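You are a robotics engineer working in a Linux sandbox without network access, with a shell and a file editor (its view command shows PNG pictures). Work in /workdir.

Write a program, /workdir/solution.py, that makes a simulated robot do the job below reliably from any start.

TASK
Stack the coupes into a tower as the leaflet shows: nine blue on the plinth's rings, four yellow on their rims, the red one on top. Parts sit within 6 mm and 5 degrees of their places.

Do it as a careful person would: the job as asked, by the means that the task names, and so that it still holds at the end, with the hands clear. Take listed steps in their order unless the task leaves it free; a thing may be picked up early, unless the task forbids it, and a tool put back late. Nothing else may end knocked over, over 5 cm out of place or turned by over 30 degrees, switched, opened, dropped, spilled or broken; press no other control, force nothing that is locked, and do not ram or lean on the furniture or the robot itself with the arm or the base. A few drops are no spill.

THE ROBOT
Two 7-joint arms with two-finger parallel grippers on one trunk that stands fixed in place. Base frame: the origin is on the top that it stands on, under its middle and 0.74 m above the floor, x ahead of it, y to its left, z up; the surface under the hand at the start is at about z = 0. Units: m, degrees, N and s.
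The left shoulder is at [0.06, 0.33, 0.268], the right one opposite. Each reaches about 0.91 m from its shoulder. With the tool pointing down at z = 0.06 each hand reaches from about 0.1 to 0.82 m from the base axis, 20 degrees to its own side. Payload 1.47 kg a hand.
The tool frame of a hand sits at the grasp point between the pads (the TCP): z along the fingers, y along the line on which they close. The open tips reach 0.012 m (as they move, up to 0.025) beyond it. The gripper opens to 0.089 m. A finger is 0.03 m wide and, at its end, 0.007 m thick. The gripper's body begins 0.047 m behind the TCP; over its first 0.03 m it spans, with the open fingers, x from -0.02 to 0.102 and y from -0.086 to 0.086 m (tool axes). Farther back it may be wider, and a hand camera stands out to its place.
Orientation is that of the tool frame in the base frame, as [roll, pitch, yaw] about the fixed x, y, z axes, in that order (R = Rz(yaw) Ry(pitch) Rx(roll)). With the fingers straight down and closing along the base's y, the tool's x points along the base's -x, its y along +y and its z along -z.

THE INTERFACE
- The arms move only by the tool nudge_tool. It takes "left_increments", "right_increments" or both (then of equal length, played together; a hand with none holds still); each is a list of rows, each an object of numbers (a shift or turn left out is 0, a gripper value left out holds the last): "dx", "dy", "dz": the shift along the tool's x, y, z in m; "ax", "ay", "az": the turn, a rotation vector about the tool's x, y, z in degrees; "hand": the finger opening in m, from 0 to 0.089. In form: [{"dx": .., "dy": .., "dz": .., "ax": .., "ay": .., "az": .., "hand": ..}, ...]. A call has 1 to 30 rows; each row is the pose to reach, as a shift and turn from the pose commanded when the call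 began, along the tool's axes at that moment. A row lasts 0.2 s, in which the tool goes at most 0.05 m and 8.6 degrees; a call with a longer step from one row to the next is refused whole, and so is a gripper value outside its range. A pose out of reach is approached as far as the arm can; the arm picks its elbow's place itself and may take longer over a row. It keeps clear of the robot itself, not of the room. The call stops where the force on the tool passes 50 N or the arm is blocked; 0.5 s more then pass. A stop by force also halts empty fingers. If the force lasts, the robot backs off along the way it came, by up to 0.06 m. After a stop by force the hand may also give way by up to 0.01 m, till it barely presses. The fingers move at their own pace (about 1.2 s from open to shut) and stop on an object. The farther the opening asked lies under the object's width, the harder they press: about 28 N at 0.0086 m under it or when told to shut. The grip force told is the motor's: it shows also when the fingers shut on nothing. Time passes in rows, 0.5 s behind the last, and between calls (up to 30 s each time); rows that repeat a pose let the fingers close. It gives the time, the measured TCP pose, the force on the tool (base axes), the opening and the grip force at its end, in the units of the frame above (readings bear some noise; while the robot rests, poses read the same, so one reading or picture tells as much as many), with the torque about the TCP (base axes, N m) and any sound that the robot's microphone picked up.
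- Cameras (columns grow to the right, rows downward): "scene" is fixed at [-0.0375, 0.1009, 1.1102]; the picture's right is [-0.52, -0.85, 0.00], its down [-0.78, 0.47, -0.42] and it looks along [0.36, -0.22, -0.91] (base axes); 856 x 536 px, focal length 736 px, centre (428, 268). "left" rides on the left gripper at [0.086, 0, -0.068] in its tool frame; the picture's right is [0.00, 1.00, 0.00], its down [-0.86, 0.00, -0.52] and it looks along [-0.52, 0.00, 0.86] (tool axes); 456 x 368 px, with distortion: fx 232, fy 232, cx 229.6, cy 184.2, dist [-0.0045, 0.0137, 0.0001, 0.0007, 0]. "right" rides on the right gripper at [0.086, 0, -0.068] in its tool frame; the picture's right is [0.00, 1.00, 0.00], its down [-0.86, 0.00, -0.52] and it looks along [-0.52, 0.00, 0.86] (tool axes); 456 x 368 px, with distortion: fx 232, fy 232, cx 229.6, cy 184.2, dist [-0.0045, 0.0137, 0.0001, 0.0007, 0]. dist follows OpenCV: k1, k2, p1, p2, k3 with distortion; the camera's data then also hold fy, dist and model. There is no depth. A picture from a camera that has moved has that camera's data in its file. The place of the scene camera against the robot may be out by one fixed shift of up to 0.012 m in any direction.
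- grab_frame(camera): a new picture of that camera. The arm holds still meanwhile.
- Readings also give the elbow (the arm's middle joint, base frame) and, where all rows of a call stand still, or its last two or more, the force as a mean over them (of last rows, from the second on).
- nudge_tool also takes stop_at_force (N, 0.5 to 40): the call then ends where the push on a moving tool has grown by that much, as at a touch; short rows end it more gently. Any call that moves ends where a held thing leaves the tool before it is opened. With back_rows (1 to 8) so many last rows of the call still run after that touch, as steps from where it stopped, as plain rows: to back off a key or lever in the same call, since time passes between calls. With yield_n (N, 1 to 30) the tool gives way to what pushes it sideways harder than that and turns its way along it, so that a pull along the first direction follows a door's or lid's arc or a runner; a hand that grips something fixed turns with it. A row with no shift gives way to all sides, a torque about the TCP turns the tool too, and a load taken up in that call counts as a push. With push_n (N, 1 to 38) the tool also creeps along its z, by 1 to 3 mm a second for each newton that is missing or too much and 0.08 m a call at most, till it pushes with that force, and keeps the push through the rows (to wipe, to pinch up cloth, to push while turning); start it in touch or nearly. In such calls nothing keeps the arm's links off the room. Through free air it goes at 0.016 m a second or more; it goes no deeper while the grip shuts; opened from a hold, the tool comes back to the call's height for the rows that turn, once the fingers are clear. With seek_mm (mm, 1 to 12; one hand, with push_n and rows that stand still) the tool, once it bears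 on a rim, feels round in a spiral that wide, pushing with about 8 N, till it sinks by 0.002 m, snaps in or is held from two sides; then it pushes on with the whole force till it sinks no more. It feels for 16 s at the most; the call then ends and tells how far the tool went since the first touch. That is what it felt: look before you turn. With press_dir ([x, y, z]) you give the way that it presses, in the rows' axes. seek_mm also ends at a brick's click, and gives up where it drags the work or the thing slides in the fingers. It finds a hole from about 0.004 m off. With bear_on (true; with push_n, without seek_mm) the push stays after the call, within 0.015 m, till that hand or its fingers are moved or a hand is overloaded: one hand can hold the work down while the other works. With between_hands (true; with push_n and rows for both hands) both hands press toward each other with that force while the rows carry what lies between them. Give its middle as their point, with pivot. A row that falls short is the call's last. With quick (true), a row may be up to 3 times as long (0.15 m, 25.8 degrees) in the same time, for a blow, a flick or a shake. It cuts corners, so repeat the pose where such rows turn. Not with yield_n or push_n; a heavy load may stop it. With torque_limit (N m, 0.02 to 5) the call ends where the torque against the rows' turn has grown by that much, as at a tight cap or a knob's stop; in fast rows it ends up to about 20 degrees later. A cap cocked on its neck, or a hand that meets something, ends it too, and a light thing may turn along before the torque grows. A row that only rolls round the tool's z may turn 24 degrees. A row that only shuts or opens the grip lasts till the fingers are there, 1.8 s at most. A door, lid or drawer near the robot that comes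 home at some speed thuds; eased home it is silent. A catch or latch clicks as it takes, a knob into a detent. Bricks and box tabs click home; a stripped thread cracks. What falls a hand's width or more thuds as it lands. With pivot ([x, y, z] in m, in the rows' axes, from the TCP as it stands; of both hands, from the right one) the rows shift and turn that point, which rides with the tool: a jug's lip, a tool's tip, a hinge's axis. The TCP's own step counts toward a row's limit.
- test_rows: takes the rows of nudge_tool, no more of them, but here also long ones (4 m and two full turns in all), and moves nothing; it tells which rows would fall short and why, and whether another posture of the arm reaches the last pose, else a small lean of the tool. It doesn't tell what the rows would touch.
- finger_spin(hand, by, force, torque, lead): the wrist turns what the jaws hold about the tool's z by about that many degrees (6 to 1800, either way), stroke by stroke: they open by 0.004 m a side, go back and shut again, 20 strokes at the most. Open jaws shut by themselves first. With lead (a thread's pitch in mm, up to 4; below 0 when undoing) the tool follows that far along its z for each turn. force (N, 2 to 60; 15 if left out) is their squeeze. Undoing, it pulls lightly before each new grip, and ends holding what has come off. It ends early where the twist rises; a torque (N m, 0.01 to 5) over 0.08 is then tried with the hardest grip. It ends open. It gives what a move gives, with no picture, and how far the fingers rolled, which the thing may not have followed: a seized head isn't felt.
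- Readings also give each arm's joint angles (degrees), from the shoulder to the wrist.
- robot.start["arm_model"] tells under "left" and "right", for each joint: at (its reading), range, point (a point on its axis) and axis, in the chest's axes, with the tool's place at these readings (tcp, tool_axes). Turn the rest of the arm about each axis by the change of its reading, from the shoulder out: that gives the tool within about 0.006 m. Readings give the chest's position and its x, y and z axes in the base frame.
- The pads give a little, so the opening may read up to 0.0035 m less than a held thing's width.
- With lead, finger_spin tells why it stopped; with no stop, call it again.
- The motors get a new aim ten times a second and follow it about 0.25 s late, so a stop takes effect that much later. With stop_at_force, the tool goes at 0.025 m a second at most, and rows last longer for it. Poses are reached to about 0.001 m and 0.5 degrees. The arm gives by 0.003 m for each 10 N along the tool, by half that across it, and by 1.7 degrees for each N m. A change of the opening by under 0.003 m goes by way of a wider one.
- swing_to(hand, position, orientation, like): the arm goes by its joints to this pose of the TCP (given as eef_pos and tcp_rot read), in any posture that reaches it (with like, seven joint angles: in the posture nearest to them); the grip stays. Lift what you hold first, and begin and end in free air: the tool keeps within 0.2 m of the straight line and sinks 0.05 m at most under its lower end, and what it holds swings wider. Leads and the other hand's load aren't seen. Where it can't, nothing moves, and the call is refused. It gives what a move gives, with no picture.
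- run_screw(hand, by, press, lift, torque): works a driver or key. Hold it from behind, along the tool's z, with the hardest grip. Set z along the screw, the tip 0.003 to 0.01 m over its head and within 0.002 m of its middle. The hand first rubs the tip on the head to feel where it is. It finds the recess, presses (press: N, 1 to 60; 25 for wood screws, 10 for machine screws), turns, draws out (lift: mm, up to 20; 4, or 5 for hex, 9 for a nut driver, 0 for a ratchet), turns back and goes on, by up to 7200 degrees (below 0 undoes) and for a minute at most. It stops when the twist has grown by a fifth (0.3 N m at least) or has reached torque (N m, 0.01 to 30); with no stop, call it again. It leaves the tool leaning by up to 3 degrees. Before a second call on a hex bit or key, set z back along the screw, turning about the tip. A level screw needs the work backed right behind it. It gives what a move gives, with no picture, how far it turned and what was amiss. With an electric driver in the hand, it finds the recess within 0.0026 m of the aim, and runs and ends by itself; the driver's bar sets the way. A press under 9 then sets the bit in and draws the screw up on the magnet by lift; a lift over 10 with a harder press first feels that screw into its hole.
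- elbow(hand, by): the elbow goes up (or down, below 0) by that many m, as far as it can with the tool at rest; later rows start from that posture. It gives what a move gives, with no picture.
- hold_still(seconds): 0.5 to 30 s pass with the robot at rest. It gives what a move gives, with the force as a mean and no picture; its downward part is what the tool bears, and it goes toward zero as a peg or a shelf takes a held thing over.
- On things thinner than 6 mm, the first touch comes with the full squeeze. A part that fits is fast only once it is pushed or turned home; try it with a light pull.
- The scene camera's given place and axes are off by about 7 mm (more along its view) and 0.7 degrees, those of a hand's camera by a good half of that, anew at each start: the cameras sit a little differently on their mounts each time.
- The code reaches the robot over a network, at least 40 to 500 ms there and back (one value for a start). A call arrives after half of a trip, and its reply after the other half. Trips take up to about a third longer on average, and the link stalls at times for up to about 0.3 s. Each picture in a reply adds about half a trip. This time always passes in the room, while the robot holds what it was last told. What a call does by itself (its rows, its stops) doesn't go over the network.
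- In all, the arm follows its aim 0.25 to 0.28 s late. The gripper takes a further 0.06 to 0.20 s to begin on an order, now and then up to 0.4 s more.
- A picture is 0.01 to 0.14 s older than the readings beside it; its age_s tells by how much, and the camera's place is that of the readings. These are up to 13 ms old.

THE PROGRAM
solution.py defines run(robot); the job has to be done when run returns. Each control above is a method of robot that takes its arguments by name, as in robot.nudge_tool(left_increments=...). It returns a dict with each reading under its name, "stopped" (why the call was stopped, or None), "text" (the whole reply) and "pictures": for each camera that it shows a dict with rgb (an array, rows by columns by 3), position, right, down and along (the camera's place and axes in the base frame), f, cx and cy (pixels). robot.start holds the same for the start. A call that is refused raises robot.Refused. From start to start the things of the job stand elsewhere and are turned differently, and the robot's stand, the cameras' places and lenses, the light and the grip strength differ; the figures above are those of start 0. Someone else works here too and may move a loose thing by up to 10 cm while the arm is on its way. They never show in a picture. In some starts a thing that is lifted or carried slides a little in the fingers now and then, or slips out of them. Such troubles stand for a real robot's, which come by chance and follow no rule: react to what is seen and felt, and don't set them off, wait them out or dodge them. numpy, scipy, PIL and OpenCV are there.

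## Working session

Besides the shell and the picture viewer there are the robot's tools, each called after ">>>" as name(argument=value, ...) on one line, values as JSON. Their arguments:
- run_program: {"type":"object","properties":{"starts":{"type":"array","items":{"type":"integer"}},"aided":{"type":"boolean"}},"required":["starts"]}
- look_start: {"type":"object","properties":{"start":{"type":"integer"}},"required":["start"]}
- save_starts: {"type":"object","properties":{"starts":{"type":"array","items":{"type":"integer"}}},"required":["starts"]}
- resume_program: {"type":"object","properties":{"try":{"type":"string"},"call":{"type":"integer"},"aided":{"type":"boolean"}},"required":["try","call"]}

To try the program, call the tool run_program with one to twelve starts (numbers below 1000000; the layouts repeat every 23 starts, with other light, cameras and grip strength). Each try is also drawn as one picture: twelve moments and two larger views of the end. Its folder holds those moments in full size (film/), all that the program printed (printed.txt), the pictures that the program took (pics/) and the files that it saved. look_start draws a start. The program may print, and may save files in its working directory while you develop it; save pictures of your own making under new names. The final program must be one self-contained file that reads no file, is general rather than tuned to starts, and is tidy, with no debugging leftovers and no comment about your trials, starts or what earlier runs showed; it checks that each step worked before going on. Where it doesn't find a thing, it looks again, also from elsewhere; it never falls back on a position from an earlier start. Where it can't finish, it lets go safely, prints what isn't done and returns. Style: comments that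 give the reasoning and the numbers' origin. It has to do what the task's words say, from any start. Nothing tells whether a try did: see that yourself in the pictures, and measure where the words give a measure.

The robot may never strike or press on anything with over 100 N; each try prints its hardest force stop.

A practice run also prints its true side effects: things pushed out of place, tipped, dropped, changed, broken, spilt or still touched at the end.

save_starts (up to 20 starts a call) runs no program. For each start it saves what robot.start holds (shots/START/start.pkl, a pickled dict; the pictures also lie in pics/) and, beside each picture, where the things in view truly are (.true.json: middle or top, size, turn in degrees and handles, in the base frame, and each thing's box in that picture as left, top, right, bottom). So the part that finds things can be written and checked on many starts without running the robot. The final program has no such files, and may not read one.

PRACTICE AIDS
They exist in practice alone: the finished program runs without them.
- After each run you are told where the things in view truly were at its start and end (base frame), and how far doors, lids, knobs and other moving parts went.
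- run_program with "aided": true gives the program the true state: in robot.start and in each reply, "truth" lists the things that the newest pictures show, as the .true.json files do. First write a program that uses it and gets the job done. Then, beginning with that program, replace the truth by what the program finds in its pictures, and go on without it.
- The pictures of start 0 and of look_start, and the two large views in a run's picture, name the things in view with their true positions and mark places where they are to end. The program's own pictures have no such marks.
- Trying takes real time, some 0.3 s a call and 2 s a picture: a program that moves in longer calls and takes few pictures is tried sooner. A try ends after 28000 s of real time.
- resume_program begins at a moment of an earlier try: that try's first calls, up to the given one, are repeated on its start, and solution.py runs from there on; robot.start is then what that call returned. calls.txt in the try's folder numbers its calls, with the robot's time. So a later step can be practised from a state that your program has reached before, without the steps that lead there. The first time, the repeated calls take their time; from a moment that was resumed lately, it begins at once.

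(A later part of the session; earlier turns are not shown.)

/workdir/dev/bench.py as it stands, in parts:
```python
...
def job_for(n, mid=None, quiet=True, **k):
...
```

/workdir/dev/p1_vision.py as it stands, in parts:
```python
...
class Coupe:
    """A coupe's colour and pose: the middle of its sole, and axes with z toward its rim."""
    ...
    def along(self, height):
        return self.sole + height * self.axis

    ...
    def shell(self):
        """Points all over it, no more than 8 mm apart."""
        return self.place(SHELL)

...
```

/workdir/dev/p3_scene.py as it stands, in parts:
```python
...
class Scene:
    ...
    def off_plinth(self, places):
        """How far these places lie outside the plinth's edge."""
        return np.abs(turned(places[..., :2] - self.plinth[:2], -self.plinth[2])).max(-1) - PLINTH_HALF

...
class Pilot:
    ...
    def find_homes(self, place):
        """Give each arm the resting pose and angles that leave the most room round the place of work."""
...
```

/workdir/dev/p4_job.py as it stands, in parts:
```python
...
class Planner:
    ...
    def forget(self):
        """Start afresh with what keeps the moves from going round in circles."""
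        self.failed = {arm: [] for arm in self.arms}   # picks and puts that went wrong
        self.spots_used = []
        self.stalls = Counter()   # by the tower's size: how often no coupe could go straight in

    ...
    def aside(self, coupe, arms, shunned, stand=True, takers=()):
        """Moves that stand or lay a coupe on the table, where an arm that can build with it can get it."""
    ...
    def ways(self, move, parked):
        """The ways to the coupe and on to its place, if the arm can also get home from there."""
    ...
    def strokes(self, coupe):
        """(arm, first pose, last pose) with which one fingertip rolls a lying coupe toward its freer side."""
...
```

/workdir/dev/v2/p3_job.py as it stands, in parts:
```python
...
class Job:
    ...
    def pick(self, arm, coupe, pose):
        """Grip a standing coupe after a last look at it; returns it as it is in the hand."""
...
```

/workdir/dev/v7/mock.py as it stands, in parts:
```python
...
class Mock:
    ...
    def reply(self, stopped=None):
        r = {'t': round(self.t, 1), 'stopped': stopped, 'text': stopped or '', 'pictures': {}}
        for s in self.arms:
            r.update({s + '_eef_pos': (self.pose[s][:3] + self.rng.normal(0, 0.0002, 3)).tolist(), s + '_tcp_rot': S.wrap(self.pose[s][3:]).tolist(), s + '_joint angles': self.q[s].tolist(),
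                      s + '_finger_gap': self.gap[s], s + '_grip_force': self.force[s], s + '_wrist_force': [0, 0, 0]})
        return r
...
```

```bash
cd /workdir/dev; sed -n 150,400p mock.py; cat lie.py lie.sh bench.py mk.sh
```

```text
            p = near + self.rng.normal(0, 0.08 + n / 2000, 2)
            k.axes = Rot.from_euler('yz', [86.7, self.rng.uniform(-180, 180)], degrees=True); k.sole = np.append(p, 0.024) - 0.039 * k.axis * (1, 1, 0)
            ends = np.array([k.along(0), k.along(0.078)])[:, :2]; off = np.abs(S.turned(ends - self.plinth[:2], -self.plinth[2])).max(1) - 0.105
            if off.max() < -0.003: k.sole[2] += 0.012
            elif off.min() < 0.03: continue
            if (0.0 < p[0] < self.leaflet[0] - 0.03 and abs(p[1] - self.mid) < 0.56 and min(np.linalg.norm(p - b) for b in ((.06, .33), (.06, -.33), (0, 0))) > 0.105
                and k.clearance(others) > 0.002): return
    def note(self, what):
        if what[:30] not in [e[:30] for e in self.events[-2:]]: self.events.append(what); print('  MOCK EVENT', what)
    def knock(self, kind):
        on = [k for k in self.coupes if k.sole[2] > 0.005 and k.tilt < 5 and k not in self.held.values()]
        top = [k for k in on if not any(np.linalg.norm(o.sole[:2] - k.sole[:2]) < 0.05 and o.sole[2] > k.sole[2] + 0.05 for o in on)]
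        for _ in range(2 if kind == 'two' else 1):
            if not top: return
            k = top.pop(self.rng.integers(len(top))); print('  MOCK knock', kind, k.colour, k.sole.round(3))
            if kind == 'shift':
                for _ in range(50):
                    p = k.sole + np.append(S.unit(self.rng.uniform(0, 360)) * self.rng.uniform(0.007, 0.012), 0)
                    if all(np.linalg.norm(o.sole - p) > 0.0565 for o in on if o is not k): k.sole = p; break
            else: self.lay(k)
    def grip(self, side, want):
        pose = self.pose[side]; R = S.axes_of(pose); k = self.held[side]
        if k is not None and want > 0.056:
            self.held[side] = None; low = k.shell()[:, 2].min(); sup = self.support(k)
            if k.tilt < 15 and low - sup < 0.02: k.axes = Rot.identity(); k.sole[2] = sup
            elif abs(k.tilt - 90) < 12 and low - sup < 0.005: pass
            else: self.note('dropped %.3f tilt %.0f' % (low - sup, k.tilt)); self.lay(k)
        if self.held[side] is None:
            self.gap[side] = want; self.force[side] = 0
            for k in self.coupes:
                loc = R.apply(k.along(0.068) - pose[:3], inverse=True)
                if want < 0.056 and abs(k.axis @ R.apply([0, 1, 0])) < 0.65 and abs(loc[0]) < 0.016 and abs(loc[1]) < 0.014 and -0.016 < loc[2] < 0.028:
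                    k.sole = k.sole - R.apply([0, loc[1], 0]); self.held[side] = k; self.gap[side] = 0.0555; self.force[side] = 28; self.carries += 1; self.travel = 0
                    self.slip_at = self.rng.uniform(0.05, 0.5)
    def nudge_tool(self, stop_at_force=None, push_n=None, **k):
        if push_n:
            side = 'left' if 'left_increments' in k else 'right'; goal = self.goals(side, k[side + '_increments'])[-1]
            c = min(self.coupes, key=lambda c: S.clearance(self.pose[side], c.shell()))
            c.sole = c.sole + (goal - self.pose[side])[:3] * (0.5, 0.5, 0); goal[2] += 0.004
            self.q[side] = self.arms[side].solve(goal, self.q[side]); self.pose[side] = goal; self.events = [e for e in self.events[:-1]]
            return self.reply()
        side = 'left' if 'left_increments' in k else 'right'; rows = k[side + '_increments']; assert 0 < len(rows) <= 30
        arm = self.arms[side]; self.t += 0.7; goals = self.goals(side, rows)
        for a, b in zip([self.pose[side]] + goals, goals):
            if np.linalg.norm(a[:3] - b[:3]) > 0.0501 or np.degrees((S.axes_of(a).inv() * S.axes_of(b)).magnitude()) > 8.61: raise self.Refused('long row')
        if self.shove and self.held[side] is not None:
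            self.plinth[:2] += self.shove; self.shove = None
            for k in list(self.coupes):
                if k is not self.held[side] and np.abs(S.turned(k.sole[:2] - self.plinth[:2], -self.plinth[2])).max() < 0.14:
                    self.coupes.remove(k); k.sole = self.free_place(k.sole[:2], 0.3); self.coupes.append(k)
        if self.carries in self.moves and self.held[side] is None and goals[-1][2] < 0.13 and not stop_at_force and len(rows) > 6:
            k = sorted(self.coupes, key=lambda k: np.linalg.norm(k.sole[:2] - goals[-1][:2]))[self.rng.integers(3)]
            if k.sole[2] < 0.005:
                self.moves.discard(self.carries); self.coupes.remove(k); k.sole = self.free_place(k.sole[:2], 0.1); self.coupes.append(k); print('  MOCK moved', k.colour, k.sole.round(3))
        for row, goal in zip(rows, goals):
            self.t += 0.2
            if 'hand' in row: self.grip(side, row['hand'])
            n = int(np.linalg.norm(goal[:3] - self.pose[side][:3]) / (0.001 if stop_at_force else 0.02)) + 1
            for pose in np.linspace(self.pose[side], goal, n + 1)[1:]:
                if (r := self.advance(side, pose, arm.solve(pose, self.q[side]), stop_at_force)): return r
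        return self.reply()
    def advance(self, side, pose, q, stop_at_force):
        arm = self.arms[side]; why = self.selfhit(side, q, pose) if not stop_at_force or q is None else None
        if why: self.note('fell short: ' + why + str(pose.round(2))); return self.reply()
        h = self.held[side]; others = [o.shell() for o in self.coupes if o is not h and np.linalg.norm(o.sole - pose[:3]) < 0.3]
        pts = np.vstack(others + [S.leaflet_sheet(self.leaflet, 0.02)])
        hit = 'hand' if S.clearance(pose, pts, S.hand_boxes(self.gap[side])) <= 0 or S.hand_corners(pose, self.gap[side])[..., 2].min() < 0 else None
        if h is not None:
            new = S.carried(h, self.pose[side], pose); low = new.shell()[:, 2].min() - 0.002
            if low < self.support(h) - 0.0003 and pose[2] < self.pose[side][2] - 1e-4:
                if not stop_at_force: self.note('held rams support')
                return self.reply('touch')
            if new.clearance(pts) <= 0 and np.linalg.norm(new.shell()[::3, None] - pts, axis=-1).min() < 0.002: hit = 'held'
        if hit:
            self.note('%s hits something at %s guarded=%s' % (hit, pose.round(3), stop_at_force)); return self.reply('the force on the tool passed its limit')
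        b = arm.bulk(q)[S.SWINGING]; room = np.minimum(0.64 + b[:, 1] - self.mid - b[:, 3], np.maximum(0.65 - b[:, 1] + self.mid, 0.22 - b[:, 0]) - b[:, 3]).min()
        if S.between(b, pts) < 0: self.note('arm hits things %s' % side)
        if room < 0 and self.t > 12: self.note('wall %s %.3f' % (side, room))
        if h is not None:
            h.sole, h.axes = new.sole, new.axes; self.travel += np.linalg.norm(pose[:3] - self.pose[side][:3])
        self.pose[side], self.q[side] = pose, q
        if h is not None and self.carries in self.slips and self.travel > self.slip_at:
            kind = self.slips.pop(self.carries); print('  MOCK slip', kind, h.sole.round(3))
            if kind == 'slide':
                ax = h.axes.apply(S.axes_of(pose).apply([0, 1, 0]), inverse=True); m = h.moved([0, 0, self.rng.uniform(-0.016, 0.007), *(ax[:2] * self.rng.uniform(-3, 3))]); h.sole, h.axes = m.sole, m.axes
            else:
                self.held[side] = None; self.gap[side] = 0.04; self.force[side] = 0
                if kind == 'lie': self.lay(h)
                else:
                    self.coupes.remove(h); h.sole = self.free_place(h.sole[:2], 0.2); self.coupes.append(h); h.axes = Rot.identity()
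                    if kind == 'flip': h.axes = Rot.from_euler('x', 180, degrees=True); h.sole[2] = 0.078
                if self.carries in self.knocks: self.knock(self.knocks.pop(self.carries))
                return self.reply('what the hand held has left it')
    def verdict(self):
        slots = [(0, c, 'blue') for c in S.RINGS] + [(1, c / 2, 'yellow') for c in S.RINGS if c.all()] + [(2, np.zeros(2), 'red')]
        errs = [min(np.linalg.norm(k.sole - S.at_height(S.on_plinth(self.plinth, c), 0.012 + 0.078 * l)) + (k.tilt > 5) for k in self.coupes if k.colour == col) for l, c, col in slots]
        return '%s done=%d worst=%.1f carries=%d t=%d pics=%d tests=%d swings=%d events=%s' % ('OK ' if max(errs) < 0.006 and not self.events else 'BAD', sum(e < 0.006 for e in errs), max(errs) * 1000, self.carries, self.t, self.pics, self.tests, self.swings, self.events)

def one(n, **k):
    m = Mock(n, **k); t0 = time.time()
    S.Recorder.save = lambda self: None
    try: S.run(m)
    except Exception:
        import traceback; traceback.print_exc(file=sys.stdout); m.events.append('CRASH')
    print('RESULT', os.environ.get('TAG', ''), n, m.verdict(), 'cpu %d' % (time.time() - t0), flush=True)

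def fuzz(seed):
    r = np.random.default_rng(seed); n = int(r.integers(63))
    slips = {int(c): str(r.choice(['lie', 'stand', 'flip', 'slide'], p=[.6, .1, .05, .25])) for c in r.integers(1, 20, r.integers(1, 5))}
    knocks = {c: str(r.choice(['shift', 'lie', 'two'])) for c in slips if r.random() < 0.25}
    k = dict(seed=seed, slips=slips, knocks=knocks, moves=[int(c) for c in r.integers(0, 15, r.integers(3))], jitter=int(r.random() < 0.5))
    if r.random() < 0.08: k['shove'] = tuple(r.uniform(-0.04, 0.04, 2).round(3).tolist())
    print('FUZZ', n, k); return n, k

if __name__ == '__main__':
    if sys.argv[1][0] == 'f': n, k = fuzz(int(sys.argv[1][1:])); one(n, **k); sys.exit()
    k = eval(os.environ.get('OPT', '{}'))
    for n in sys.argv[1:]: one(int(n), **k)
"""One slip that ends lying; run till it stands again."""
import sys, time, io, contextlib
import mock as M, numpy as np
S=M.S; S.OUT=None
def case(seed):
    r=np.random.default_rng(seed); n=int(r.integers(63)); k=int(r.integers(1,15))
    m=M.Mock(n,seed=seed,slips={k:'lie'}); t0=time.time(); S.RECORDER=rec=S.Recorder(m)
    job=S.Job(rec); step=job.step; info={}
    def wrapped():
        if not m.slips:
            lying=[c for c in m.coupes if c.fallen]
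            if lying and 'at' not in info: info.update(at=lying[0].along(0.039).round(3), head=round(S.heading(lying[0].axis)), c0=m.carries, tower=len(job.scene.tower()))
            if not lying and not any(m.held.values()): info['ok']=True; return False
        return step()
    job.step=wrapped; job.finish=lambda:None
    job.build()
    ev=[e[:40] for e in m.events if 'guarded=2' not in e]
    print('RESULT',seed,n,'OK ' if info.get('ok') and not ev else 'BAD','carries',m.carries-info.get('c0',0),'imp',job.impasses,info,ev,'cpu',round(time.time()-t0))
case(int(sys.argv[1]))
#!/bin/bash
tag=$1; shift; mkdir -p /tmp/mock/$tag; cd /workdir/dev; cp ../solution.py /tmp/mock/$tag/solution.py
printf '%s\n' "$@" | SOL=/tmp/mock/$tag xargs -P 2 -I{} sh -c "timeout 900 python3 -u lie.py {} > /tmp/mock/$tag/{}.txt 2>&1"
"""A job that knows the scene without looking, both arms at home."""
import numpy as np, mock as M
S = M.S
def job_for(n, mid=None, quiet=True, **k):
    m = M.Mock(n, **k)
    if quiet: S.dbg = lambda *a: None
    else: S.OUT = None
    S.Scene.note_room = lambda self, views: None
    j = S.Job(m); sc = j.scene
    if mid is not None: m.leaflet[1] += mid - m.mid; m.plinth[1] += mid - m.mid; m.mid = mid
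    sc.leaflet = m.leaflet.copy(); sc.walls = np.array([m.mid - S.WALL, m.mid + S.WALL]); sc.plinth = np.append(m.plinth, 0.012)
    j.pilot.find_homes()
    for a in j.arms:
        pose, q = j.pilot.homes[a]; m.pose[a.side] = pose.copy(); m.q[a.side] = q.copy(); j.pilot.at_home.add(a)
    for a in j.arms: a.reading = m.reply(); a.pose = m.pose[a.side].copy()
    j.planner = S.Planner(j.arms, sc, j.pilot)
    return j, m
#!/bin/bash
# mk.sh dbg.py: debugging build; mk.sh: final build
cd /workdir/dev
if [ -n "$1" ]; then cat p1_vision.py p2_arm.py p3_scene.py p4_job.py "$@" > ../solution.py; else cat p1_vision.py p2_arm.py p3_scene.py p4_job.py | sed '/#D$/d' > ../solution.py; fi
python3 -c "import sys; sys.path.insert(0,'/workdir'); sys.dont_write_bytecode=True; import solution"; date
```

```bash
cd /workdir/runs/027_start207; sed -n 20,63p dbg.txt | cut -c1-260
```

```text
[40] home left [  0.41   0.27   0.36 180.     0.   -10.  ] [  9.99 -22.54   0.   117.42   0.    85.13  -0.  ]
[40] home right [  0.12  -0.68   0.36 180.     0.   -80.  ] [  4.21 -51.59 -50.   114.13 -37.82 101.86  38.63]
[40]   new blue [0.46  0.186 0.   ] left 1.0
[40]   new blue [0.429 0.021 0.   ] left 0.81
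[40]   new blue [ 0.28  -0.388  0.   ] right 0.84
[40]   new blue [ 0.519 -0.611  0.   ] right 1.0
[40]   new blue [ 0.451 -0.45   0.   ] right 1.0
[40]   new blue [ 0.398 -0.614  0.   ] right 1.0
[40]   new yellow [ 0.4   -0.354  0.   ] right 1.0
[40]   new blue [0.247 0.039 0.   ] left 0.8
[40]   new blue [ 0.078 -0.202  0.   ] left 0.81
[40]   new yellow [ 0.111 -0.113  0.   ] left 0.59
[40]   new red [ 0.208 -0.227  0.   ] left 0.91
[40]   new blue [0.218 0.144 0.   ] left 0.9
[40]   new yellow [0.351 0.185 0.   ] left 1.0
[40]   new yellow [ 0.152 -0.442  0.   ] right 1.0
[40] front [1. 1.] [25.6 26.3 13.3 13.1] 
 [[0.2 0.9 0.9 0.9 0.9 0.9 0.9 0.9 0.9 0.2 0.9 0.9 0.9 0.2]
 [0.6 0.9 0.9 0.9 0.9 0.9 0.9 0.9 0.9 0.2 0.9 0.9 0.9 0.2]]
[40] plinth at [ 0.379  -0.1957 -2.4889  0.012 ], rings fit to 0.22 mm; leaflet at [ 0.51  -0.188  0.   ]; middle -0.200 {'left': [-3.6, 4.3, 8.4, -0.1, -0.3, -0.7], 'right': [4.0, 3.8, 0.4, 0.0, 0.2, 0.0], 'scene': [3.1, -0.8, 19.0, -0.5, 0.1, 0.1]}
[53] pick right blue [ 0.0806 -0.2029  0.    ] moved [ 1.2 -0.9  0. ] gap 0.0541 28.0 twist 15 pitch 20.0
[56] TROUBLE the blue coupe slipped out [  0.215  -0.107   0.123 179.9    20.1    12.7  ] 
[60]   hint [ 0.215 -0.107] ['blue']
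[66]   stray fits [(np.float64(1.22), array([ 0.163, -0.033,  0.026]), 85), (np.float64(1.24), array([ 0.163, -0.033,  0.026]), 85)]
[66]   stray blue [ 0.1728 -0.0515  0.0248] 85 118
[66] searched; missing [] 14
[66]   no fetch right [ 0.191 -0.086  0.022] 45 32 -> [ 0.2  -0.08  0.  ] 90 no last [-0.006  0.245  0.119  0.003  0.131] [  0.24   0.04   0.29 180.    12.45  99.71]
[66]   no fetch right [ 0.191 -0.086  0.022] 45 32 -> [ 0.32 -0.02  0.  ] 45 no last [-0.006  0.245  0.119  0.003  0.131] [  0.24   0.04   0.29 180.    12.45  99.71]
[66]   no fetch right [ 0.191 -0.086  0.022] 45 32 -> [ 0.2  -0.08  0.  ] 135 no last [-0.006  0.245  0.119  0.003  0.131] [  0.24   0.04   0.29 180.    12.45  99.71]
[66]   no fetch right [ 0.191 -0.086  0.022] 45 32 -> [ 0.32 -0.5   0.  ] 90 no last [-0.006  0.245  0.119  0.003  0.131] [  0.24   0.04   0.29 180.    12.45  99.71]
[66]   no fetch right [ 0.191 -0.086  0.022] -134 -44 -> [ 0.2  -0.08  0.  ] -89 no last [-0.002  0.323  0.088  0.037  0.134] [  0.25   0.01   0.29 180.   -10.05  55.25]
[66]   no fetch right [ 0.191 -0.086  0.022] -134 -44 -> [ 0.2  -0.08  0.  ] -44 no last [-0.002  0.323  0.088  0.037  0.134] [  0.25   0.01   0.29 180.   -10.05  55.25]
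[66]   no fetch right [ 0.191 -0.086  0.022] -134 -44 -> [ 0.32 -0.02  0.  ] -134 no last [-0.002  0.323  0.088  0.037  0.134] [  0.25   0.01   0.29 180.   -10.05  55.25]
[66]   no fetch right [ 0.191 -0.086  0.022] -134 -44 -> [ 0.2  -0.08  0.  ] 44 no last [-0.002  0.323  0.088  0.037  0.134] [  0.25   0.01   0.29 180.   -10.05  55.25]
[66]   no fetch right [ 0.191 -0.086  0.022] -133 -32 -> [ 0.2  -0.08  0.  ] -89 no last [-0.006  0.334  0.087  0.037  0.133] [  0.25  -0.     0.29 180.    -7.92  51.9 ]
[66]   no fetch right [ 0.191 -0.086  0.022] -133 -32 -> [ 0.32 -0.02  0.  ] -134 no last [-0.006  0.334  0.087  0.037  0.133] [  0.25  -0.     0.29 180.    -7.92  51.9 ]
[66]   no fetch right [ 0.191 -0.086  0.022] -133 -32 -> [ 0.2  -0.08  0.  ] -44 no last [-0.006  0.334  0.087  0.037  0.133] [  0.25  -0.     0.29 180.    -7.92  51.9 ]
[66]   no fetch right [ 0.191 -0.086  0.022] -133 -32 -> [ 0.32 -0.5   0.  ] -89 no last [-0.006  0.334  0.087  0.037  0.133] [  0.25  -0.     0.29 180.    -7.92  51.9 ]
[73] pick right blue [ 0.1918 -0.0868  0.0217] moved [ 0.6 -1.1  0. ] gap 0.0551 28.3 twist 45 pitch 20.0
[75] TROUBLE the blue coupe slipped out [  0.13    0.029   0.187 179.9    20.1   117.9  ] 
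[78]   hint [0.13  0.029] ['blue']
[84]   stray fits [(np.float64(1.4), array([0.07 , 0.123, 0.024]), 87), (np.float64(1.45), array([0.07 , 0.123, 0.024]), 87), (np.float64(1.43), array([0.07 , 0.123, 0.024]), 87), (np.float64(1.43), array([0.07 , 0.123, 0.024]), 87), (np.float64(1.18), array([
[84]   stray blue [0.057  0.1068 0.0232] 87 51
[84] searched; missing [] 14
```

```bash
cd /workdir/dev; cat p1_vision.py | sed -n 1,330p
```

```text
"""Stack fourteen coupes into the leaflet's tower: 3 x 3 blue, 2 x 2 yellow, one red.

The plinth's rings calibrate the hand cameras, which then find the coupes. Each coupe is
gripped round its bowl from above, measured in the hand, set down by touch and looked at
again. Lengths are in m, angles in degrees, and places in the base frame.
"""
import copy
from collections import Counter, namedtuple
from contextlib import suppress
from itertools import chain, islice, product

import cv2
import numpy as np
from scipy import ndimage
from scipy.optimize import least_squares
from scipy.sparse import coo_matrix
from scipy.sparse.csgraph import dijkstra
from scipy.spatial import KDTree
from scipy.spatial.distance import cdist
from scipy.spatial.transform import Rotation

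# ---------------------------------------------------------------- the things' measures

# A coupe as circles (radius, height over its sole), fitted to the edge of its colour in
# calibrated pictures. That edge lies up to 1 mm inside the true one.
HEIGHT, BOWL_RADIUS, FOOT_RADIUS = 0.078, 0.028, 0.024
BOWL = ((0.0278, HEIGHT), (0.0268, 0.064), (0.0250, 0.056), (0.0205, 0.049), (0.0105, 0.041))
FOOT = ((0.0235, 0.0), (0.0233, 0.0025))
STEM = ((0.004, 0.003), (0.004, 0.041))

# The plinth: a square slate with 3 x 3 gold rings, measured in calibrated pictures.
PLINTH_TOP, PLINTH_HALF, PITCH, RING_RADIUS = 0.012, 0.105, 0.062, 0.0256
RINGS = np.array([(i, j) for i in (-1, 0, 1) for j in (-1, 0, 1)], float)

# The table's half width. The leaflet stands within 0.06 of its middle.
TABLE_HALF = 0.63

# The leaflet leans back at 60 degrees. Its print, in 2 cm cells from dark (#) to white (.),
# serves to find it: it is an obstacle, and the coupes drawn on it must not count.
LEAFLET_SLOPE, LEAFLET_CELL = 60.0, 0.02
LEAFLET = (
    ".+++++++++...........",
    "...++..++............",
    "......++.....+.......",
    ".........++......+...",
    "..+#+...+###+...++...",
    ".+####+.+###....+++..",
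    ".+###+..+++++..++++..",
    "....+....+++....++...",
    ".....................",
    "..........+....+++++.",
    ".........+++..+#####.",
    "...+.....##++.+#####.",
    "...++...+###+.+#####.",
    "..+++...+###+.+#####.",
    "..........+....+++++.",
)

# Weights of white-balanced R, G, B that sum to zero, so that any grey gives 0, and that
# give 0 or less for the two other colours. Over the pixel's brightness, a coupe gives 0.12
# to 0.4 and the room less than 0.04.
CHROMA = {"blue": (-0.5, -0.5, 1.0), "yellow": (0.0, 1.0, -1.0), "red": (1.0, -1.5, 0.5)}
TINT_NONE, TINT_FULL = 0.04, 0.10


def unit(angle):
    """The horizontal unit vector(s) with this heading."""
    return np.stack([np.cos(np.radians(angle)), np.sin(np.radians(angle))], -1)


def heading(vector):
    return np.degrees(np.arctan2(vector[1], vector[0]))


def wrap(angle):
    return (angle + 180.0) % 360.0 - 180.0


def turned(points, angle):
    """Plane points turned about the origin."""
    return np.asarray(points) @ np.array([unit(angle), unit(angle + 90.0)])


def at_height(points, z):
    points = np.asarray(points, float)
    return np.concatenate([points, np.full(points.shape[:-1] + (1,), z)], -1)


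def circles(profile, count):
    around = unit(np.arange(count) * 360.0 / count)
    return np.concatenate([at_height(radius * around, z) for radius, z in profile])


def disc_kernel(radius, cell):
    reach = int(radius / cell)
    y, x = np.mgrid[-reach:reach + 1, -reach:reach + 1] * cell
    kernel = (np.hypot(x, y) <= radius).astype(np.float32)
    return kernel / kernel.sum()


def table_grid(cell):
    """Points [row, column, xy] over all of the table that the arms can reach."""
    return np.stack(np.meshgrid(np.arange(-0.16, 0.80, cell), np.arange(-0.86, 0.86, cell),
                                indexing="ij"), -1)


# ---------------------------------------------------------------- pictures

def white_of(rgb):
    """A camera's colour cast: the median of its brighter greys, which the table dominates."""
    pixels = rgb.reshape(-1, 3).astype(np.float32)
    top = pixels.max(1)
    greys = pixels[(top - pixels.min(1) < 0.4 * top) & (top < 250)]
    return np.median(greys[greys.sum(1) >= np.percentile(greys.sum(1), 60)], 0)


class View:
    """A white-balanced picture, its camera's geometry, and the robot as balls (x, y, z, radius)."""

    def __init__(self, camera, picture, white, mount, robot):
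        self.camera, self.robot = camera, robot
        self.given = (np.array(picture["position"], float),
                      np.array([picture[axis] for axis in ("right", "down", "along")], float))
        self.focal = np.array([picture["f"], picture.get("fy", picture["f"])])
        self.centre = np.array([picture["cx"], picture["cy"]])
        self.dist = np.array(picture.get("dist", np.zeros(5)), float)
        rgb = picture["rgb"].astype(np.float32) / white
        self.grey = rgb.mean(2)
        self.chroma = {colour: rgb @ np.float32(weights) for colour, weights in CHROMA.items()}
        # The 0.25 keeps the grain of black things from counting as colour.
        self.tint = {colour: np.clip((chroma / (3 * self.grey + 0.25) - TINT_NONE)
                                     / (TINT_FULL - TINT_NONE), 0, 1)
                     for colour, chroma in self.chroma.items()}
        self.clear = np.ones(self.grey.shape, np.float32)
        self.remount(mount)

    def remount(self, mount):
        """Correct the given pose by a shift and a rotation vector in the camera's axes."""
        position, axes = self.given
        self.position = position + mount[:3] @ axes
        self.axes = Rotation.from_rotvec(mount[3:]).as_matrix() @ axes

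    def project(self, points):
        q = (points - self.position) @ self.axes.T
        depth = np.maximum(q[..., 2], 1e-3)
        x, y = (np.clip(q[..., i] / depth, -3, 3) for i in (0, 1))
        k1, k2, p1, p2, k3 = self.dist
        r2 = x * x + y * y
        radial = 1 + r2 * (k1 + r2 * (k2 + r2 * k3))
        bent = np.stack([x * radial + 2 * p1 * x * y + p2 * (r2 + 2 * x * x),
                         y * radial + 2 * p2 * x * y + p1 * (r2 + 2 * y * y)], -1)
        return bent * self.focal + self.centre

    def on_plane(self, pixels, z):
        """Where the rays through these pixels meet the level plane at z."""
        flat = cv2.undistortPoints(((pixels - self.centre) / self.focal).reshape(-1, 1, 2),
                                   np.eye(3), self.dist).reshape(-1, 2)
        rays = at_height(flat, 1.0) @ self.axes
        return (self.position + rays * ((z - self.position[2]) / rays[:, 2:]))[:, :2]

    @staticmethod
    def sample(image, pixels):
        return ndimage.map_coordinates(image, [pixels[..., 1], pixels[..., 0]], order=1)

    def shows(self, points):
        """Which points are in the picture, not masked and not behind the robot."""
        rays, balls, radii = points - self.position, self.robot[:, :3] - self.position, self.robot[:, 3] + 0.015
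        outside = np.linalg.norm(balls, axis=1) > radii
        lengths, dots = (rays ** 2).sum(-1, keepdims=True), rays @ balls.T
        nearest = np.clip(dots / lengths, 0, 1)
        hidden = (balls ** 2).sum(1) - 2 * nearest * dots + nearest ** 2 * lengths < radii ** 2
        return (self.sample(self.clear, self.project(points)) > 0.99) & ~(hidden & outside).any(-1)

    def silhouette(self, parts):
        """The pixels covered by convex parts, each given by its corner points."""
        mask = np.zeros(self.grey.shape, np.uint8)
        for part in parts:
            part = part[(part - self.position) @ self.axes[2] > 0.005]
            if len(part) < 3:
                continue
            hull = cv2.convexHull(np.round(self.project(part) * 4).astype(np.int32))
            cv2.fillConvexPoly(mask, hull, 1, shift=2)
        return mask > 0

    def without(self, parts):
        """A copy in which nothing is read where these parts are seen."""
        view = copy.copy(self)
        view.clear = self.clear * ~self.silhouette(parts)
        return view


# ---------------------------------------------------------------- plinth and calibration
# A plinth is [x, y, heading, z] of its middle ring.

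ALL_RINGS = 150   # of 216 ring points; the 144 of six rings would also fit one pitch aside


def on_plinth(plinth, cells):
    return plinth[:2] + turned(PITCH * np.asarray(cells), plinth[2])


def search_plinth(view):
    """The plinth that best fits nine bright rings on dark ground in one view."""
    cell = 0.002
    grid = table_grid(cell)
    grey = view.sample(view.grey, view.project(at_height(grid, PLINTH_TOP)))
    ground = cv2.morphologyEx(grey, cv2.MORPH_OPEN, np.ones((7, 7), np.uint8))
    lines = np.minimum((grey - ground) / (ground + 0.1), 0.5) * (ground < 0.6)
    y, x = np.mgrid[-16:17, -16:17] * cell
    ring = np.exp(-0.5 * ((np.hypot(x, y) - RING_RADIUS) / cell) ** 2)
    inside = np.hypot(x, y) < RING_RADIUS - 0.008
    response = cv2.filter2D(lines, -1, (ring / ring.sum() - inside / inside.sum()).astype(np.float32))
    fits = []
    for angle in range(-45, 45, 2):
        rings = [np.roll(response, -shift, (0, 1))
                 for shift in np.round(turned(RINGS * PITCH, angle) / cell).astype(int)]
        # The weakest ring counts too: six rings alone would also fit one pitch aside.
        score = np.mean(rings, 0) + np.min(rings, 0)
        fits.append((score.max(), *grid.reshape(-1, 2)[score.argmax()], angle, PLINTH_TOP))
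    return np.array(max(fits)[1:])


def ring_pixels(view, plinth, reach):
    """Pixels on the rings' middle lines within reach of where they should be, and their ring."""
    steps = np.linspace(-reach, reach, 41)
    # Blur spreads a ring's gold over 0.005 or so; each spoke's last point lies on the bare slate inside.
    spokes = unit(np.arange(0, 360, 15))[:, None] * (RING_RADIUS + np.append(steps, -0.011))[:, None]
    pixels = view.project(at_height(on_plinth(plinth, RINGS)[:, None, None] + spokes, plinth[3]))
    pixels, inside = pixels[:, :, :-1], pixels[:, :, -1]
    grey = view.sample(view.grey, pixels)
    ground, peak = np.percentile(grey, 30, -1), grey.max(-1)
    weight = np.maximum(grey - (ground + peak)[..., None] / 2, 0) + 1e-9
    weight /= weight.sum(-1, keepdims=True)
    middle = weight @ steps
    spread = np.sqrt((weight * (steps - middle[..., None]) ** 2).sum(-1))
    # A ring is one thin line with slate on both sides and no coupe in front.
    good = ((peak > 1.3 * view.sample(view.grey, inside) + 0.04) & (peak > 1.1 * ground)
            & (spread < 0.0011) & (np.abs(middle) < reach - 0.0015) & (view.sample(view.clear, pixels).min(-1) > 0.99)
            & (view.sample(np.maximum.reduce(list(view.tint.values())), inside) < 0.5))
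    return (weight[..., None] * pixels).sum(2)[good], np.nonzero(good)[0]


def ring_errors(view, plinth, pixels, rings):
    """How far these pixels lie from their rings, in mm."""
    spokes = view.on_plane(pixels, plinth[3]) - on_plinth(plinth, RINGS)[rings]
    return (np.linalg.norm(spokes, axis=1) - RING_RADIUS) * 1000


def follow_plinth(view, plinth):
    """Refine the plinth in one view: (plinth, how many of the rings' 216 points agree).

    Its height is left free, for a camera's own may be out by 0.01 or more.
    """
    agreeing = 0
    for reach in (0.007, 0.005, 0.004, 0.004):
        found = ring_pixels(view, plinth, reach)
        if len(found[1]) < 20:
            return plinth, 0
        fit = least_squares(lambda p: np.append(ring_errors(view, p, *found), (p[3] - PLINTH_TOP) / 0.01), plinth,
                            x_scale=(1e-3, 1e-3, 1.0, 1e-3), loss="soft_l1", f_scale=0.4)
        plinth, agreeing = fit.x, int((np.abs(fit.fun[:-1]) < 1.0).sum())
    return plinth, agreeing


def plinth_in(view):
    """The plinth as this view shows it, or None."""
    plinth, agreeing = follow_plinth(view, search_plinth(view))
    dbg("cal", view.camera, agreeing, plinth.round(4))  #D
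    return plinth if agreeing > ALL_RINGS else None


def calibrate(sightings):
    """Fit the cameras' mounts and the plinth to (view, the plinth in that view) pairs.

    Turning the wrist between views shows a mount's shift; moving sideways shows its turn.
    Returns the plinth, the mounts by camera and the rings' typical error in mm.
    """
    cameras = sorted({view.camera for view, _ in sightings})
    first = sightings[0][1][:3]
    # The plinth looks the same after a quarter turn, but its rings must keep their numbers.
    found = [ring_pixels(view, plinth - (0, 0, 90 * round((plinth[2] - first[2]) / 90), 0), 0.004)
             for view, plinth in sightings]
    # The mounts' stated errors, 4 mm and 0.4 degrees, hold what the views leave open.
    spread = np.tile([0.004] * 3 + [np.radians(0.4)] * 3, len(cameras))

    def errors(values):
        mounts = dict(zip(cameras, values[3:].reshape(-1, 6)))
        parts = [values[3:] / spread]
        for (view, _), points in zip(sightings, found):
            view.remount(mounts[view.camera])
            parts.append(ring_errors(view, np.append(values[:3], PLINTH_TOP), *points))
        return np.concatenate(parts)

    fit = least_squares(errors, np.append(first, np.zeros(len(spread))), loss="soft_l1", f_scale=0.5,
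                        x_scale=np.append((1e-3, 1e-3, 0.1), spread / 4))
    typical = np.median(np.abs(errors(fit.x)))
    return np.append(fit.x[:3], PLINTH_TOP), dict(zip(cameras, fit.x[3:].reshape(-1, 6))), typical


# ---------------------------------------------------------------- table and leaflet
# A leaflet is [x, y, heading] of the middle of its lower edge; it leans along the heading.

def leaflet_points(leaflet, across, up):
    flat = np.stack([up * np.cos(np.radians(LEAFLET_SLOPE)), across], -1)
    height = up * np.sin(np.radians(LEAFLET_SLOPE))
    return np.concatenate([leaflet[:2] + turned(flat, leaflet[2]), height[..., None]], -1)


def leaflet_sheet(leaflet, cell, margin=0.0):
    """Points all over the sheet, about a cell apart."""
    half, length = len(LEAFLET[0]) * LEAFLET_CELL / 2 + margin, len(LEAFLET) * LEAFLET_CELL + margin
    across, up = np.meshgrid(np.linspace(-half, half, int(2 * half / cell) + 2),
                             np.linspace(0, length, int(length / cell) + 2))
    return leaflet_points(leaflet, across.ravel(), up.ravel())


def search_leaflet(views):
    """The leaflet whose print correlates best with the views: (correlation, leaflet)."""
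    shades = np.array([["#+.".index(mark) for mark in row] for row in LEAFLET], float).ravel()
    row, column = np.indices((len(LEAFLET), len(LEAFLET[0]))).reshape(2, -1)
    across = ((len(LEAFLET[0]) - 1) / 2 - column) * LEAFLET_CELL
    up = (len(LEAFLET) - row) * LEAFLET_CELL
    blurred = [cv2.GaussianBlur(view.grey, (0, 0), view.focal[0] / 100) for view in views]

    def scores(places, angle):
        points = leaflet_points(np.array([0, 0, angle]), across, up) + at_height(places, 0)[:, None]
        total, count = 0.0, 0.0
        for view, grey in zip(views, blurred):
            pixels = view.project(points)
            weight = view.sample(view.clear, pixels)
```

```bash
cd /workdir/dev; sed -n 330,580p p1_vision.py; cat dbg.py
```

```text
            weight = view.sample(view.clear, pixels)
            seen = weight.sum(1, keepdims=True) + 1e-6
            a, b = (values - (weight * values).sum(1, keepdims=True) / seen
                    for values in (view.sample(grey, pixels), shades))
            sums = [(weight * product).sum(1) for product in (a * b, a * a, b * b)]
            total = total + seen[:, 0] * sums[0] / np.sqrt(sums[1] * sums[2] + 1e-6)
            count = count + seen[:, 0]
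        # A glimpse of a few cells can match anything, so it needs more to score.
        return total / (count + len(shades) / 2)

    best = (0.0, np.array([0.55, 0.0, 0.0]))
    for span, step, angles in (((0.2, 0.5), 0.02, (0,)), ((0.04, 0.04), 0.008, range(-15, 16, 3))):
        offsets = np.meshgrid(*(np.arange(-reach, reach + step / 2, step) for reach in span))
        places = best[1][:2] + np.stack(offsets, -1).reshape(-1, 2)
        for angle in angles:
            score = scores(places, angle)
            if score.max() > best[0]:
                best = (score.max(), np.append(places[score.argmax()], angle))
    return best


def search_table(views, near):
    """The y of the table's middle, by the darker ground beyond both edges: (score, y)."""
    middles = near + np.arange(-0.072, 0.074, 0.004)
    steps, count = 0.0, 0
    for view, side in product(views, (1, -1)):
        strips = [at_height(np.stack(np.meshgrid(np.arange(-0.08, 0.68, 0.008), middles + side * (TABLE_HALF + out)), -1), 0)
                  for out in (-0.012, 0.012)]
        inner, outer = (np.log(view.sample(view.grey, view.project(strip)) + 0.05) for strip in strips)
        # Seen at under 30 degrees, an edge shifts by centimetres with the camera's error.
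        steep = np.linalg.norm(strips[0] - view.position, axis=-1) < 2 * view.position[2]
        shown = view.shows(strips[0]) & view.shows(strips[1]) & steep
        steps, count = steps + (np.clip((inner - outer) / 0.15, 0, 1) * shown).sum(1), count + shown.sum(1)
    score = ndimage.uniform_filter1d(steps / (count + 20), 3)
    return score.max(), middles[score.argmax()]


# ---------------------------------------------------------------- coupes

SHELL = np.concatenate([
    circles([(BOWL_RADIUS, HEIGHT), (BOWL_RADIUS, 0.071), (BOWL_RADIUS, 0.064), (0.026, 0.056), (0.022, 0.049),
             (0.012, 0.041), (FOOT_RADIUS, 0.002)], 36),
    circles([(0.004, z) for z in np.arange(0.006, 0.04, 0.008)], 3)])


class Coupe:
    """A coupe's colour and pose: the middle of its sole, and axes with z toward its rim."""

    def __init__(self, colour, sole, axes=Rotation.identity()):
        self.colour, self.sole, self.axes = colour, np.array(sole, float), axes

    @property
    def axis(self):
        return self.axes.apply([0, 0, 1.0])

    @property
    def tilt(self):
        return np.degrees(np.arccos(np.clip(self.axis[2], -1, 1)))

    @property
    def fallen(self):
        return self.tilt > 8

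    @property
    def lying(self):
        """Neither on its foot nor on its rim."""
        return 8 < self.tilt < 172

    def along(self, height):
        return self.sole + height * self.axis

    def place(self, points):
        return self.sole + self.axes.apply(points)

    def parts(self, count=24, margin=0.0):
        """Bowl, foot and stem, each as the corners of a convex body."""
        return [self.place(circles(np.add(profile, (margin, 0)), count)) for profile in (BOWL, FOOT, STEM)]

    def shell(self):
        """Points all over it, no more than 8 mm apart."""
        return self.place(SHELL)

    def clearance(self, points):
        """The least distance between these points and the cylinder that holds it."""
        local = self.axes.apply(points - self.sole, inverse=True)
        return np.hypot(np.maximum(np.hypot(local[:, 0], local[:, 1]) - BOWL_RADIUS, 0),
                        np.maximum(np.abs(local[:, 2] - HEIGHT / 2) - HEIGHT / 2 + 0.004, 0)).min()

    def moved(self, change):
        """Shifted by change[:3], and tipped about its own x and y through its bowl's middle."""
        axes = self.axes * Rotation.from_rotvec([change[3], change[4], 0], degrees=True)
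        pivot = HEIGHT - 0.01
        return Coupe(self.colour, self.along(pivot) + change[:3] - axes.apply([0, 0, pivot]), axes)


def bodies(coupes, margin=0.0):
    """The convex parts of all these coupes."""
    return [part for coupe in coupes for part in coupe.parts(margin=margin)]


OUTWARD = unit(np.arange(0, 360, 7.5))


def outline_edges(view, coupe, reach):
    """Match the model's outline to colour edges up to reach (m) away.

    Returns model points, outward picture normals, the edges' places along the normals and
    their weights, and the number of outline points that are in plain view.
    """
    bowl, foot = circles(BOWL, 96), circles(FOOT, 96)
    pixels = [view.project(coupe.place(part)) for part in (bowl, foot)]
    extents = [part @ OUTWARD.T for part in pixels]
    picks = [extent.argmax(0) for extent in extents]
    points = np.concatenate([bowl[picks[0]], foot[picks[1]]])
    starts = np.concatenate([pixels[0][picks[0]], pixels[1][picks[1]]])
    normals = np.concatenate([OUTWARD, OUTWARD])
    # Where bowl and foot overlap, neither is outline.
    shown = np.concatenate([(extents[i][picks[i]] - extents[1 - i].max(0)).max(1) > 2 for i in (0, 1)])
    shown &= view.sample(view.clear, starts) > 0.99

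    span = int(max(2 * reach * view.focal[0] / np.linalg.norm(coupe.along(0.05) - view.position), 4))
    steps = np.arange(-span - 8, span + 9) / 2
    rays = starts[:, None] + steps[:, None] * normals[:, None]
    tint = view.sample(view.tint[coupe.colour], rays)
    fall = -ndimage.gaussian_filter1d(view.sample(view.chroma[coupe.colour], rays), 1.5, order=1)
    inside = ndimage.maximum_filter1d(tint, 5)[:, 3:-13]
    outside = ndimage.uniform_filter1d(tint, 3)[:, 14:-2]
    clear = ndimage.minimum_filter1d(view.sample(view.clear, rays), 13)[:, 8:-8] > 0.99
    peak = (fall == ndimage.maximum_filter1d(fall, 3))[:, 8:-8]
    edge = fall[:, 8:-8] * (peak & (inside > 0.6) & (outside < 0.4) & clear)
    best = (edge * (1 - 0.5 * np.abs(steps[8:-8]) / steps[-9])).argmax(1)
    index = np.arange(len(best))
    left, top, right = (fall[index, best + 8 + i] for i in (-1, 0, 1))
    good = shown & (edge[index, best] > 0.008)
    fine = (left - right) / np.minimum(2 * (left - 2 * top + right), -1e-9)
    places = (starts * normals).sum(1) + steps[best + 8] + fine / 2
    # Rim and foot have crisp edges; reflections wash the colour out of the bowl's flank.
    weights = np.where((points[:, 2] < 0.01) | (points[:, 2] > HEIGHT - 0.001), 1.0, 0.25)
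    return points[good], normals[good], places[good], weights[good], int(shown.sum())


def fit_coupe(views, coupe, freedom, reaches=(0.008, 0.004, 0.002)):
    """Fit a coupe's outline in the views: (coupe, share of its visible outline that agrees).

    freedom holds, row by row, the changes (as Coupe.moved takes them) that are to be expected.
    """
    freedom = np.asarray(freedom, float)
    amounts, share = np.zeros(len(freedom)), 0.0
    for reach in reaches:
        edges = [outline_edges(view, coupe.moved(amounts @ freedom), reach) for view in views]
        weights = np.concatenate([edge[3] for edge in edges])
        if len(weights) < 10:
            return coupe, 0.0

        def errors(values):
            trial = coupe.moved(values @ freedom)
            gaps = [(view.project(trial.place(points)) * normals).sum(1) - places
                    for view, (points, normals, places, _, _) in zip(views, edges) if len(points)]
            return np.append(np.concatenate(gaps) * weights, 0.5 * values)

        fit = least_squares(errors, amounts, loss="soft_l1", f_scale=0.3, xtol=1e-3, ftol=1e-3)
        amounts = fit.x
        share = (np.abs(fit.fun[:len(weights)]) < 0.8).sum() / max(sum(edge[4] for edge in edges), 30)
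    return coupe.moved(amounts @ freedom), share


STANDING = ((0.02, 0, 0, 0, 0), (0, 0.02, 0, 0, 0))
ANYHOW = np.diag((0.02, 0.02, 0.02, 20, 20))


def coverage(view, coupe):
    """(share of the coupe's visible silhouette that has its colour, share that is visible)."""
    points = coupe.place(circles(((0.02, 0.072), (0.011, 0.06), (0.017, 0.002)), 16))
    shown = view.shows(points)
    return view.sample(view.tint[coupe.colour], view.project(points[shown])).sum() / max(shown.sum(), 1), shown.mean()


def standing_coupes(view, z=0.0):
    """All coupes in a view that stand at height z, each with its share of agreeing outline.

    Seen from anywhere, such a coupe's colour covers a disc at the rim's height and one at
    the foot's, one right over the other.
    """
    cell = 0.004
    grid = table_grid(cell)
    levels = [(view.project(at_height(grid, z + height)), disc_kernel(radius, cell))
              for radius, height in ((0.026, 0.074), (0.022, 0.002))]
    found = []
    for colour, tint in view.tint.items():
        score = np.minimum(*(cv2.filter2D(view.sample(tint * view.clear, pixels), -1, kernel)
                             for pixels, kernel in levels))
        for _ in range(30):
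            index = np.unravel_index(score.argmax(), score.shape)
            if score[index] < 0.6:
                break
            coupe, share = fit_coupe([view], Coupe(colour, at_height(grid[index], z)), STANDING)
            score[np.linalg.norm(grid - grid[index], axis=-1) < 0.03] = 0
            found.append((coupe, share))
    return found


def bowl_places(views, colour, near):
    """Places near another, the likeliest first, where rays through thick patches of a colour cross."""
    grid = table_grid(0.006).reshape(-1, 2)
    grid = grid[np.linalg.norm(grid - near, axis=1) < 0.17]
    points = np.concatenate([at_height(grid, z) for z in np.arange(0.016, 0.24, 0.008)])
    score, backers = np.zeros(len(points)), np.zeros(len(points))
    for view in views:
        # What is masked may hide more of a bowl, so it doesn't make a patch thinner.
        patches = cv2.medianBlur(np.uint8((view.tint[colour] > 0.5) | (view.clear < 0.5)), 3)
        pixels = view.project(points)
        seen = view.sample(view.clear, pixels) > 0.5
        thickness = (view.sample(cv2.distanceTransform(patches, cv2.DIST_L2, 3), pixels)
                     * ((points - view.position) @ view.axes[2]) / view.focal[0])
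        score += seen * (np.minimum(thickness, BOWL_RADIUS) - 0.006)
        backers += seen & (thickness > 0.010)
    score[backers < 2] = 0
    while score.max(initial=0) > 0.012:
        place = points[score.argmax()]
        score[np.linalg.norm(points - place, axis=1) < 0.03] = 0
        yield place


def explained(views, coupe):
    """The coloured less the uncoloured area under a coupe's silhouettes, in bowls."""
    total = 0.0
    for view in views:
        under = view.silhouette(coupe.parts(12))
        scale = (np.linalg.norm(coupe.along(0.05) - view.position) / view.focal[0] / BOWL_RADIUS) ** 2 / np.pi
        total += scale * ((2 * view.tint[coupe.colour][under] - 1) * view.clear[under]).sum()
    return total


def stray_coupe(views, colour, near):
    """The coupe near a place, in any attitude, that best explains the views' patches of a colour, or None."""
    attitudes = [Rotation.from_euler("yz", (tilt, angle), degrees=True) for tilt in (0, 30, 60, 87, 115, 145, 180)
                 for angle in np.linspace(0, 360, int(16 * np.sin(np.radians(tilt))) + 1, endpoint=False)]
    fits = []
    for place in islice(bowl_places(views, colour, near), 3):
        trials = [Coupe(colour, place - axes.apply([0, 0, 0.06]), axes) for axes in attitudes]
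        for trial in sorted(trials, key=lambda trial: -explained(views, trial))[:4]:
            coupe, share = fit_coupe(views, trial, ANYHOW, reaches=(0.014, 0.01, 0.006, 0.004, 0.002))
            if share > 0.5 and coupe.shell()[:, 2].min() > -0.006:
                fits.append((explained(views, coupe) * share, coupe))
    if fits: dbg("  stray fits", [(round(g, 2), c.along(0.06).round(3), round(c.tilt)) for g, c in fits])  #D
    gain, coupe = max(fits, key=lambda fit: fit[0], default=(0.0, None))
    return coupe if gain > 0.6 else None


class Recorder:
    def __init__(self, robot):
        self._robot, self.start, self.Refused, self.log = robot, robot.start, robot.Refused, [("start", {}, robot.start)]

    def __getattr__(self, name):
        def call(**kwargs):
            try:
                reply = getattr(self._robot, name)(**kwargs)
            except self.Refused as refusal:
                self.log.append((name, kwargs, {"refused": str(refusal)}))
                raise
            self.log.append((name, kwargs, reply))
            return reply
        return call

    def save(self):
        import pickle
        def slim(reply):
            reply = dict(reply)
            if reply.get("pictures"):
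                reply["pictures"] = {c: {k: v for k, v in p.items() if k != "rgb"} for c, p in reply["pictures"].items()}
            return reply
        pickle.dump([(n, k, slim(r)) for n, k, r in self.log], open("log.pkl", "wb"))


np.set_printoptions(suppress=True, linewidth=200)
RECORDER = None


def dbg(*words):
    print("[%d]" % (len(RECORDER.log) - 1 if RECORDER else 0), *words, file=OUT, flush=True)


def run(robot):
    global RECORDER, OUT
    OUT = None if type(robot).__name__ == "Mock" else open("dbg.txt", "w")
    RECORDER = Recorder(robot)
    try:
        Job(RECORDER).build()
    finally:
        RECORDER.save()

Scout.why = ()
```

```bash
cd /workdir/dev; mkdir -p v8 && cp p?_*.py v8/; mkdir -p /tmp/dbgb; cp ../solution.py /tmp/dbgb/solution.py; ./mk.sh; wc ../solution.py; grep -n -E "dbg|why" ../solution.py; awk 'length > 140' ../solution.py | wc -l;  awk 'length > 120' ../solution.py | wc -l; python3 -m pyflakes ../solution.py 2>&1 | head
```

```text
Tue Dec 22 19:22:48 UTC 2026
  2070  12813 107532 ../solution.py
853:        """Take in the reply to a move to this pose; returns why the arm isn't there, or None."""
868:        """Run one call through these poses; returns why it stopped early, or None."""
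0
30
python3.13: No module named pyflakes
```

```bash
cd /workdir/dev; sed -i 's/j.pilot.find_homes()/j.pilot.find_homes(sc.plinth)/' bench.py
cat > cov.py <<'EOF'
"""Where can a lone lying coupe be got?  cov.py LAYOUT SEED COUNT [x0 x1 y0 y1]"""
import sys, time, numpy as np, bench as B
S=B.S
from scipy.spatial.transform import Rotation as Rot
n,seed,count=map(int,sys.argv[1:4]); box=list(map(float,sys.argv[4:8])) or [-0.06,0.24,-0.3,0.3]
j,m=B.job_for(n); r=np.random.default_rng(seed); sc=j.scene
def home(place):
    j.pilot.find_homes(place)
    for a in j.arms:
        pose,q=j.pilot.homes[a]; m.pose[a.side]=pose.copy(); m.q[a.side]=q.copy(); j.pilot.at_home.add(a)
    for a in j.arms: a.reading=m.reply(); a.pose=m.pose[a.side].copy()
def what(k):
    mv=next((mv for st in (True,False) for mv in j.planner.aside(k,j.arms,[],st) if j.planner.ways(mv,parked=True)),None)
    if mv: return ('stand' if mv.sole[2]==0 else 'lay')+' %s %d'%(mv.arm.side[0],mv.pick[4])
    return 'roll' if next(j.planner.strokes(k),None) else None
done=0
while done<count:
    p=np.array([r.uniform(*box[:2]),r.uniform(*box[2:])]); h=r.uniform(-180,180)
    k=S.Coupe('blue',(0,0,0),Rot.from_euler('yz',[86.7,h],degrees=True)); k.sole=np.append(p,0.024)-0.039*k.axis*(1,1,0)
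    sh=k.shell()[:,:2]
    if min(np.linalg.norm(sh-b,axis=1).min()-rr for b,rr in (((.06,.33),.07),((.06,-.33),.07),((0,0),.056)))<0 or sc.off_plinth(sh).min()<0: continue
    done+=1; sc.loose=[k]; t=time.time(); j.planner.forget()
    a=what(k); b=None
    if not a:
        home(k.along(0.039)); b=what(k); home(sc.plinth)
    print('CASE',n,p.round(3).tolist(),round(h),'|',a,'|',b,'| %.0fs'%(time.time()-t),flush=True)
EOF
(SOL=/tmp/dbgb nohup python3 cov.py 0 1 150 > /tmp/cov_0.txt 2>&1 &) ; (SOL=/tmp/dbgb nohup python3 cov.py 4 2 150 > /tmp/cov_4.txt 2>&1 &) ; sleep 60; cat /tmp/cov_0.txt /tmp/cov_4.txt
```

```text
CASE 0 [0.225, -0.113] -28 | stand r 32 | None | 2s
CASE 0 [0.188, -0.054] 18 | stand r 32 | None | 2s
CASE 4 [0.018, -0.121] 113 | roll | None | 7s
CASE 4 [0.07, 0.102] -28 | stand l 32 | None | 1s
CASE 4 [0.057, -0.188] -55 | None | None | 19s
CASE 4 [0.148, -0.236] -142 | lay r 44 | None | 4s
CASE 4 [0.001, 0.231] 65 | None | None | 19s
```

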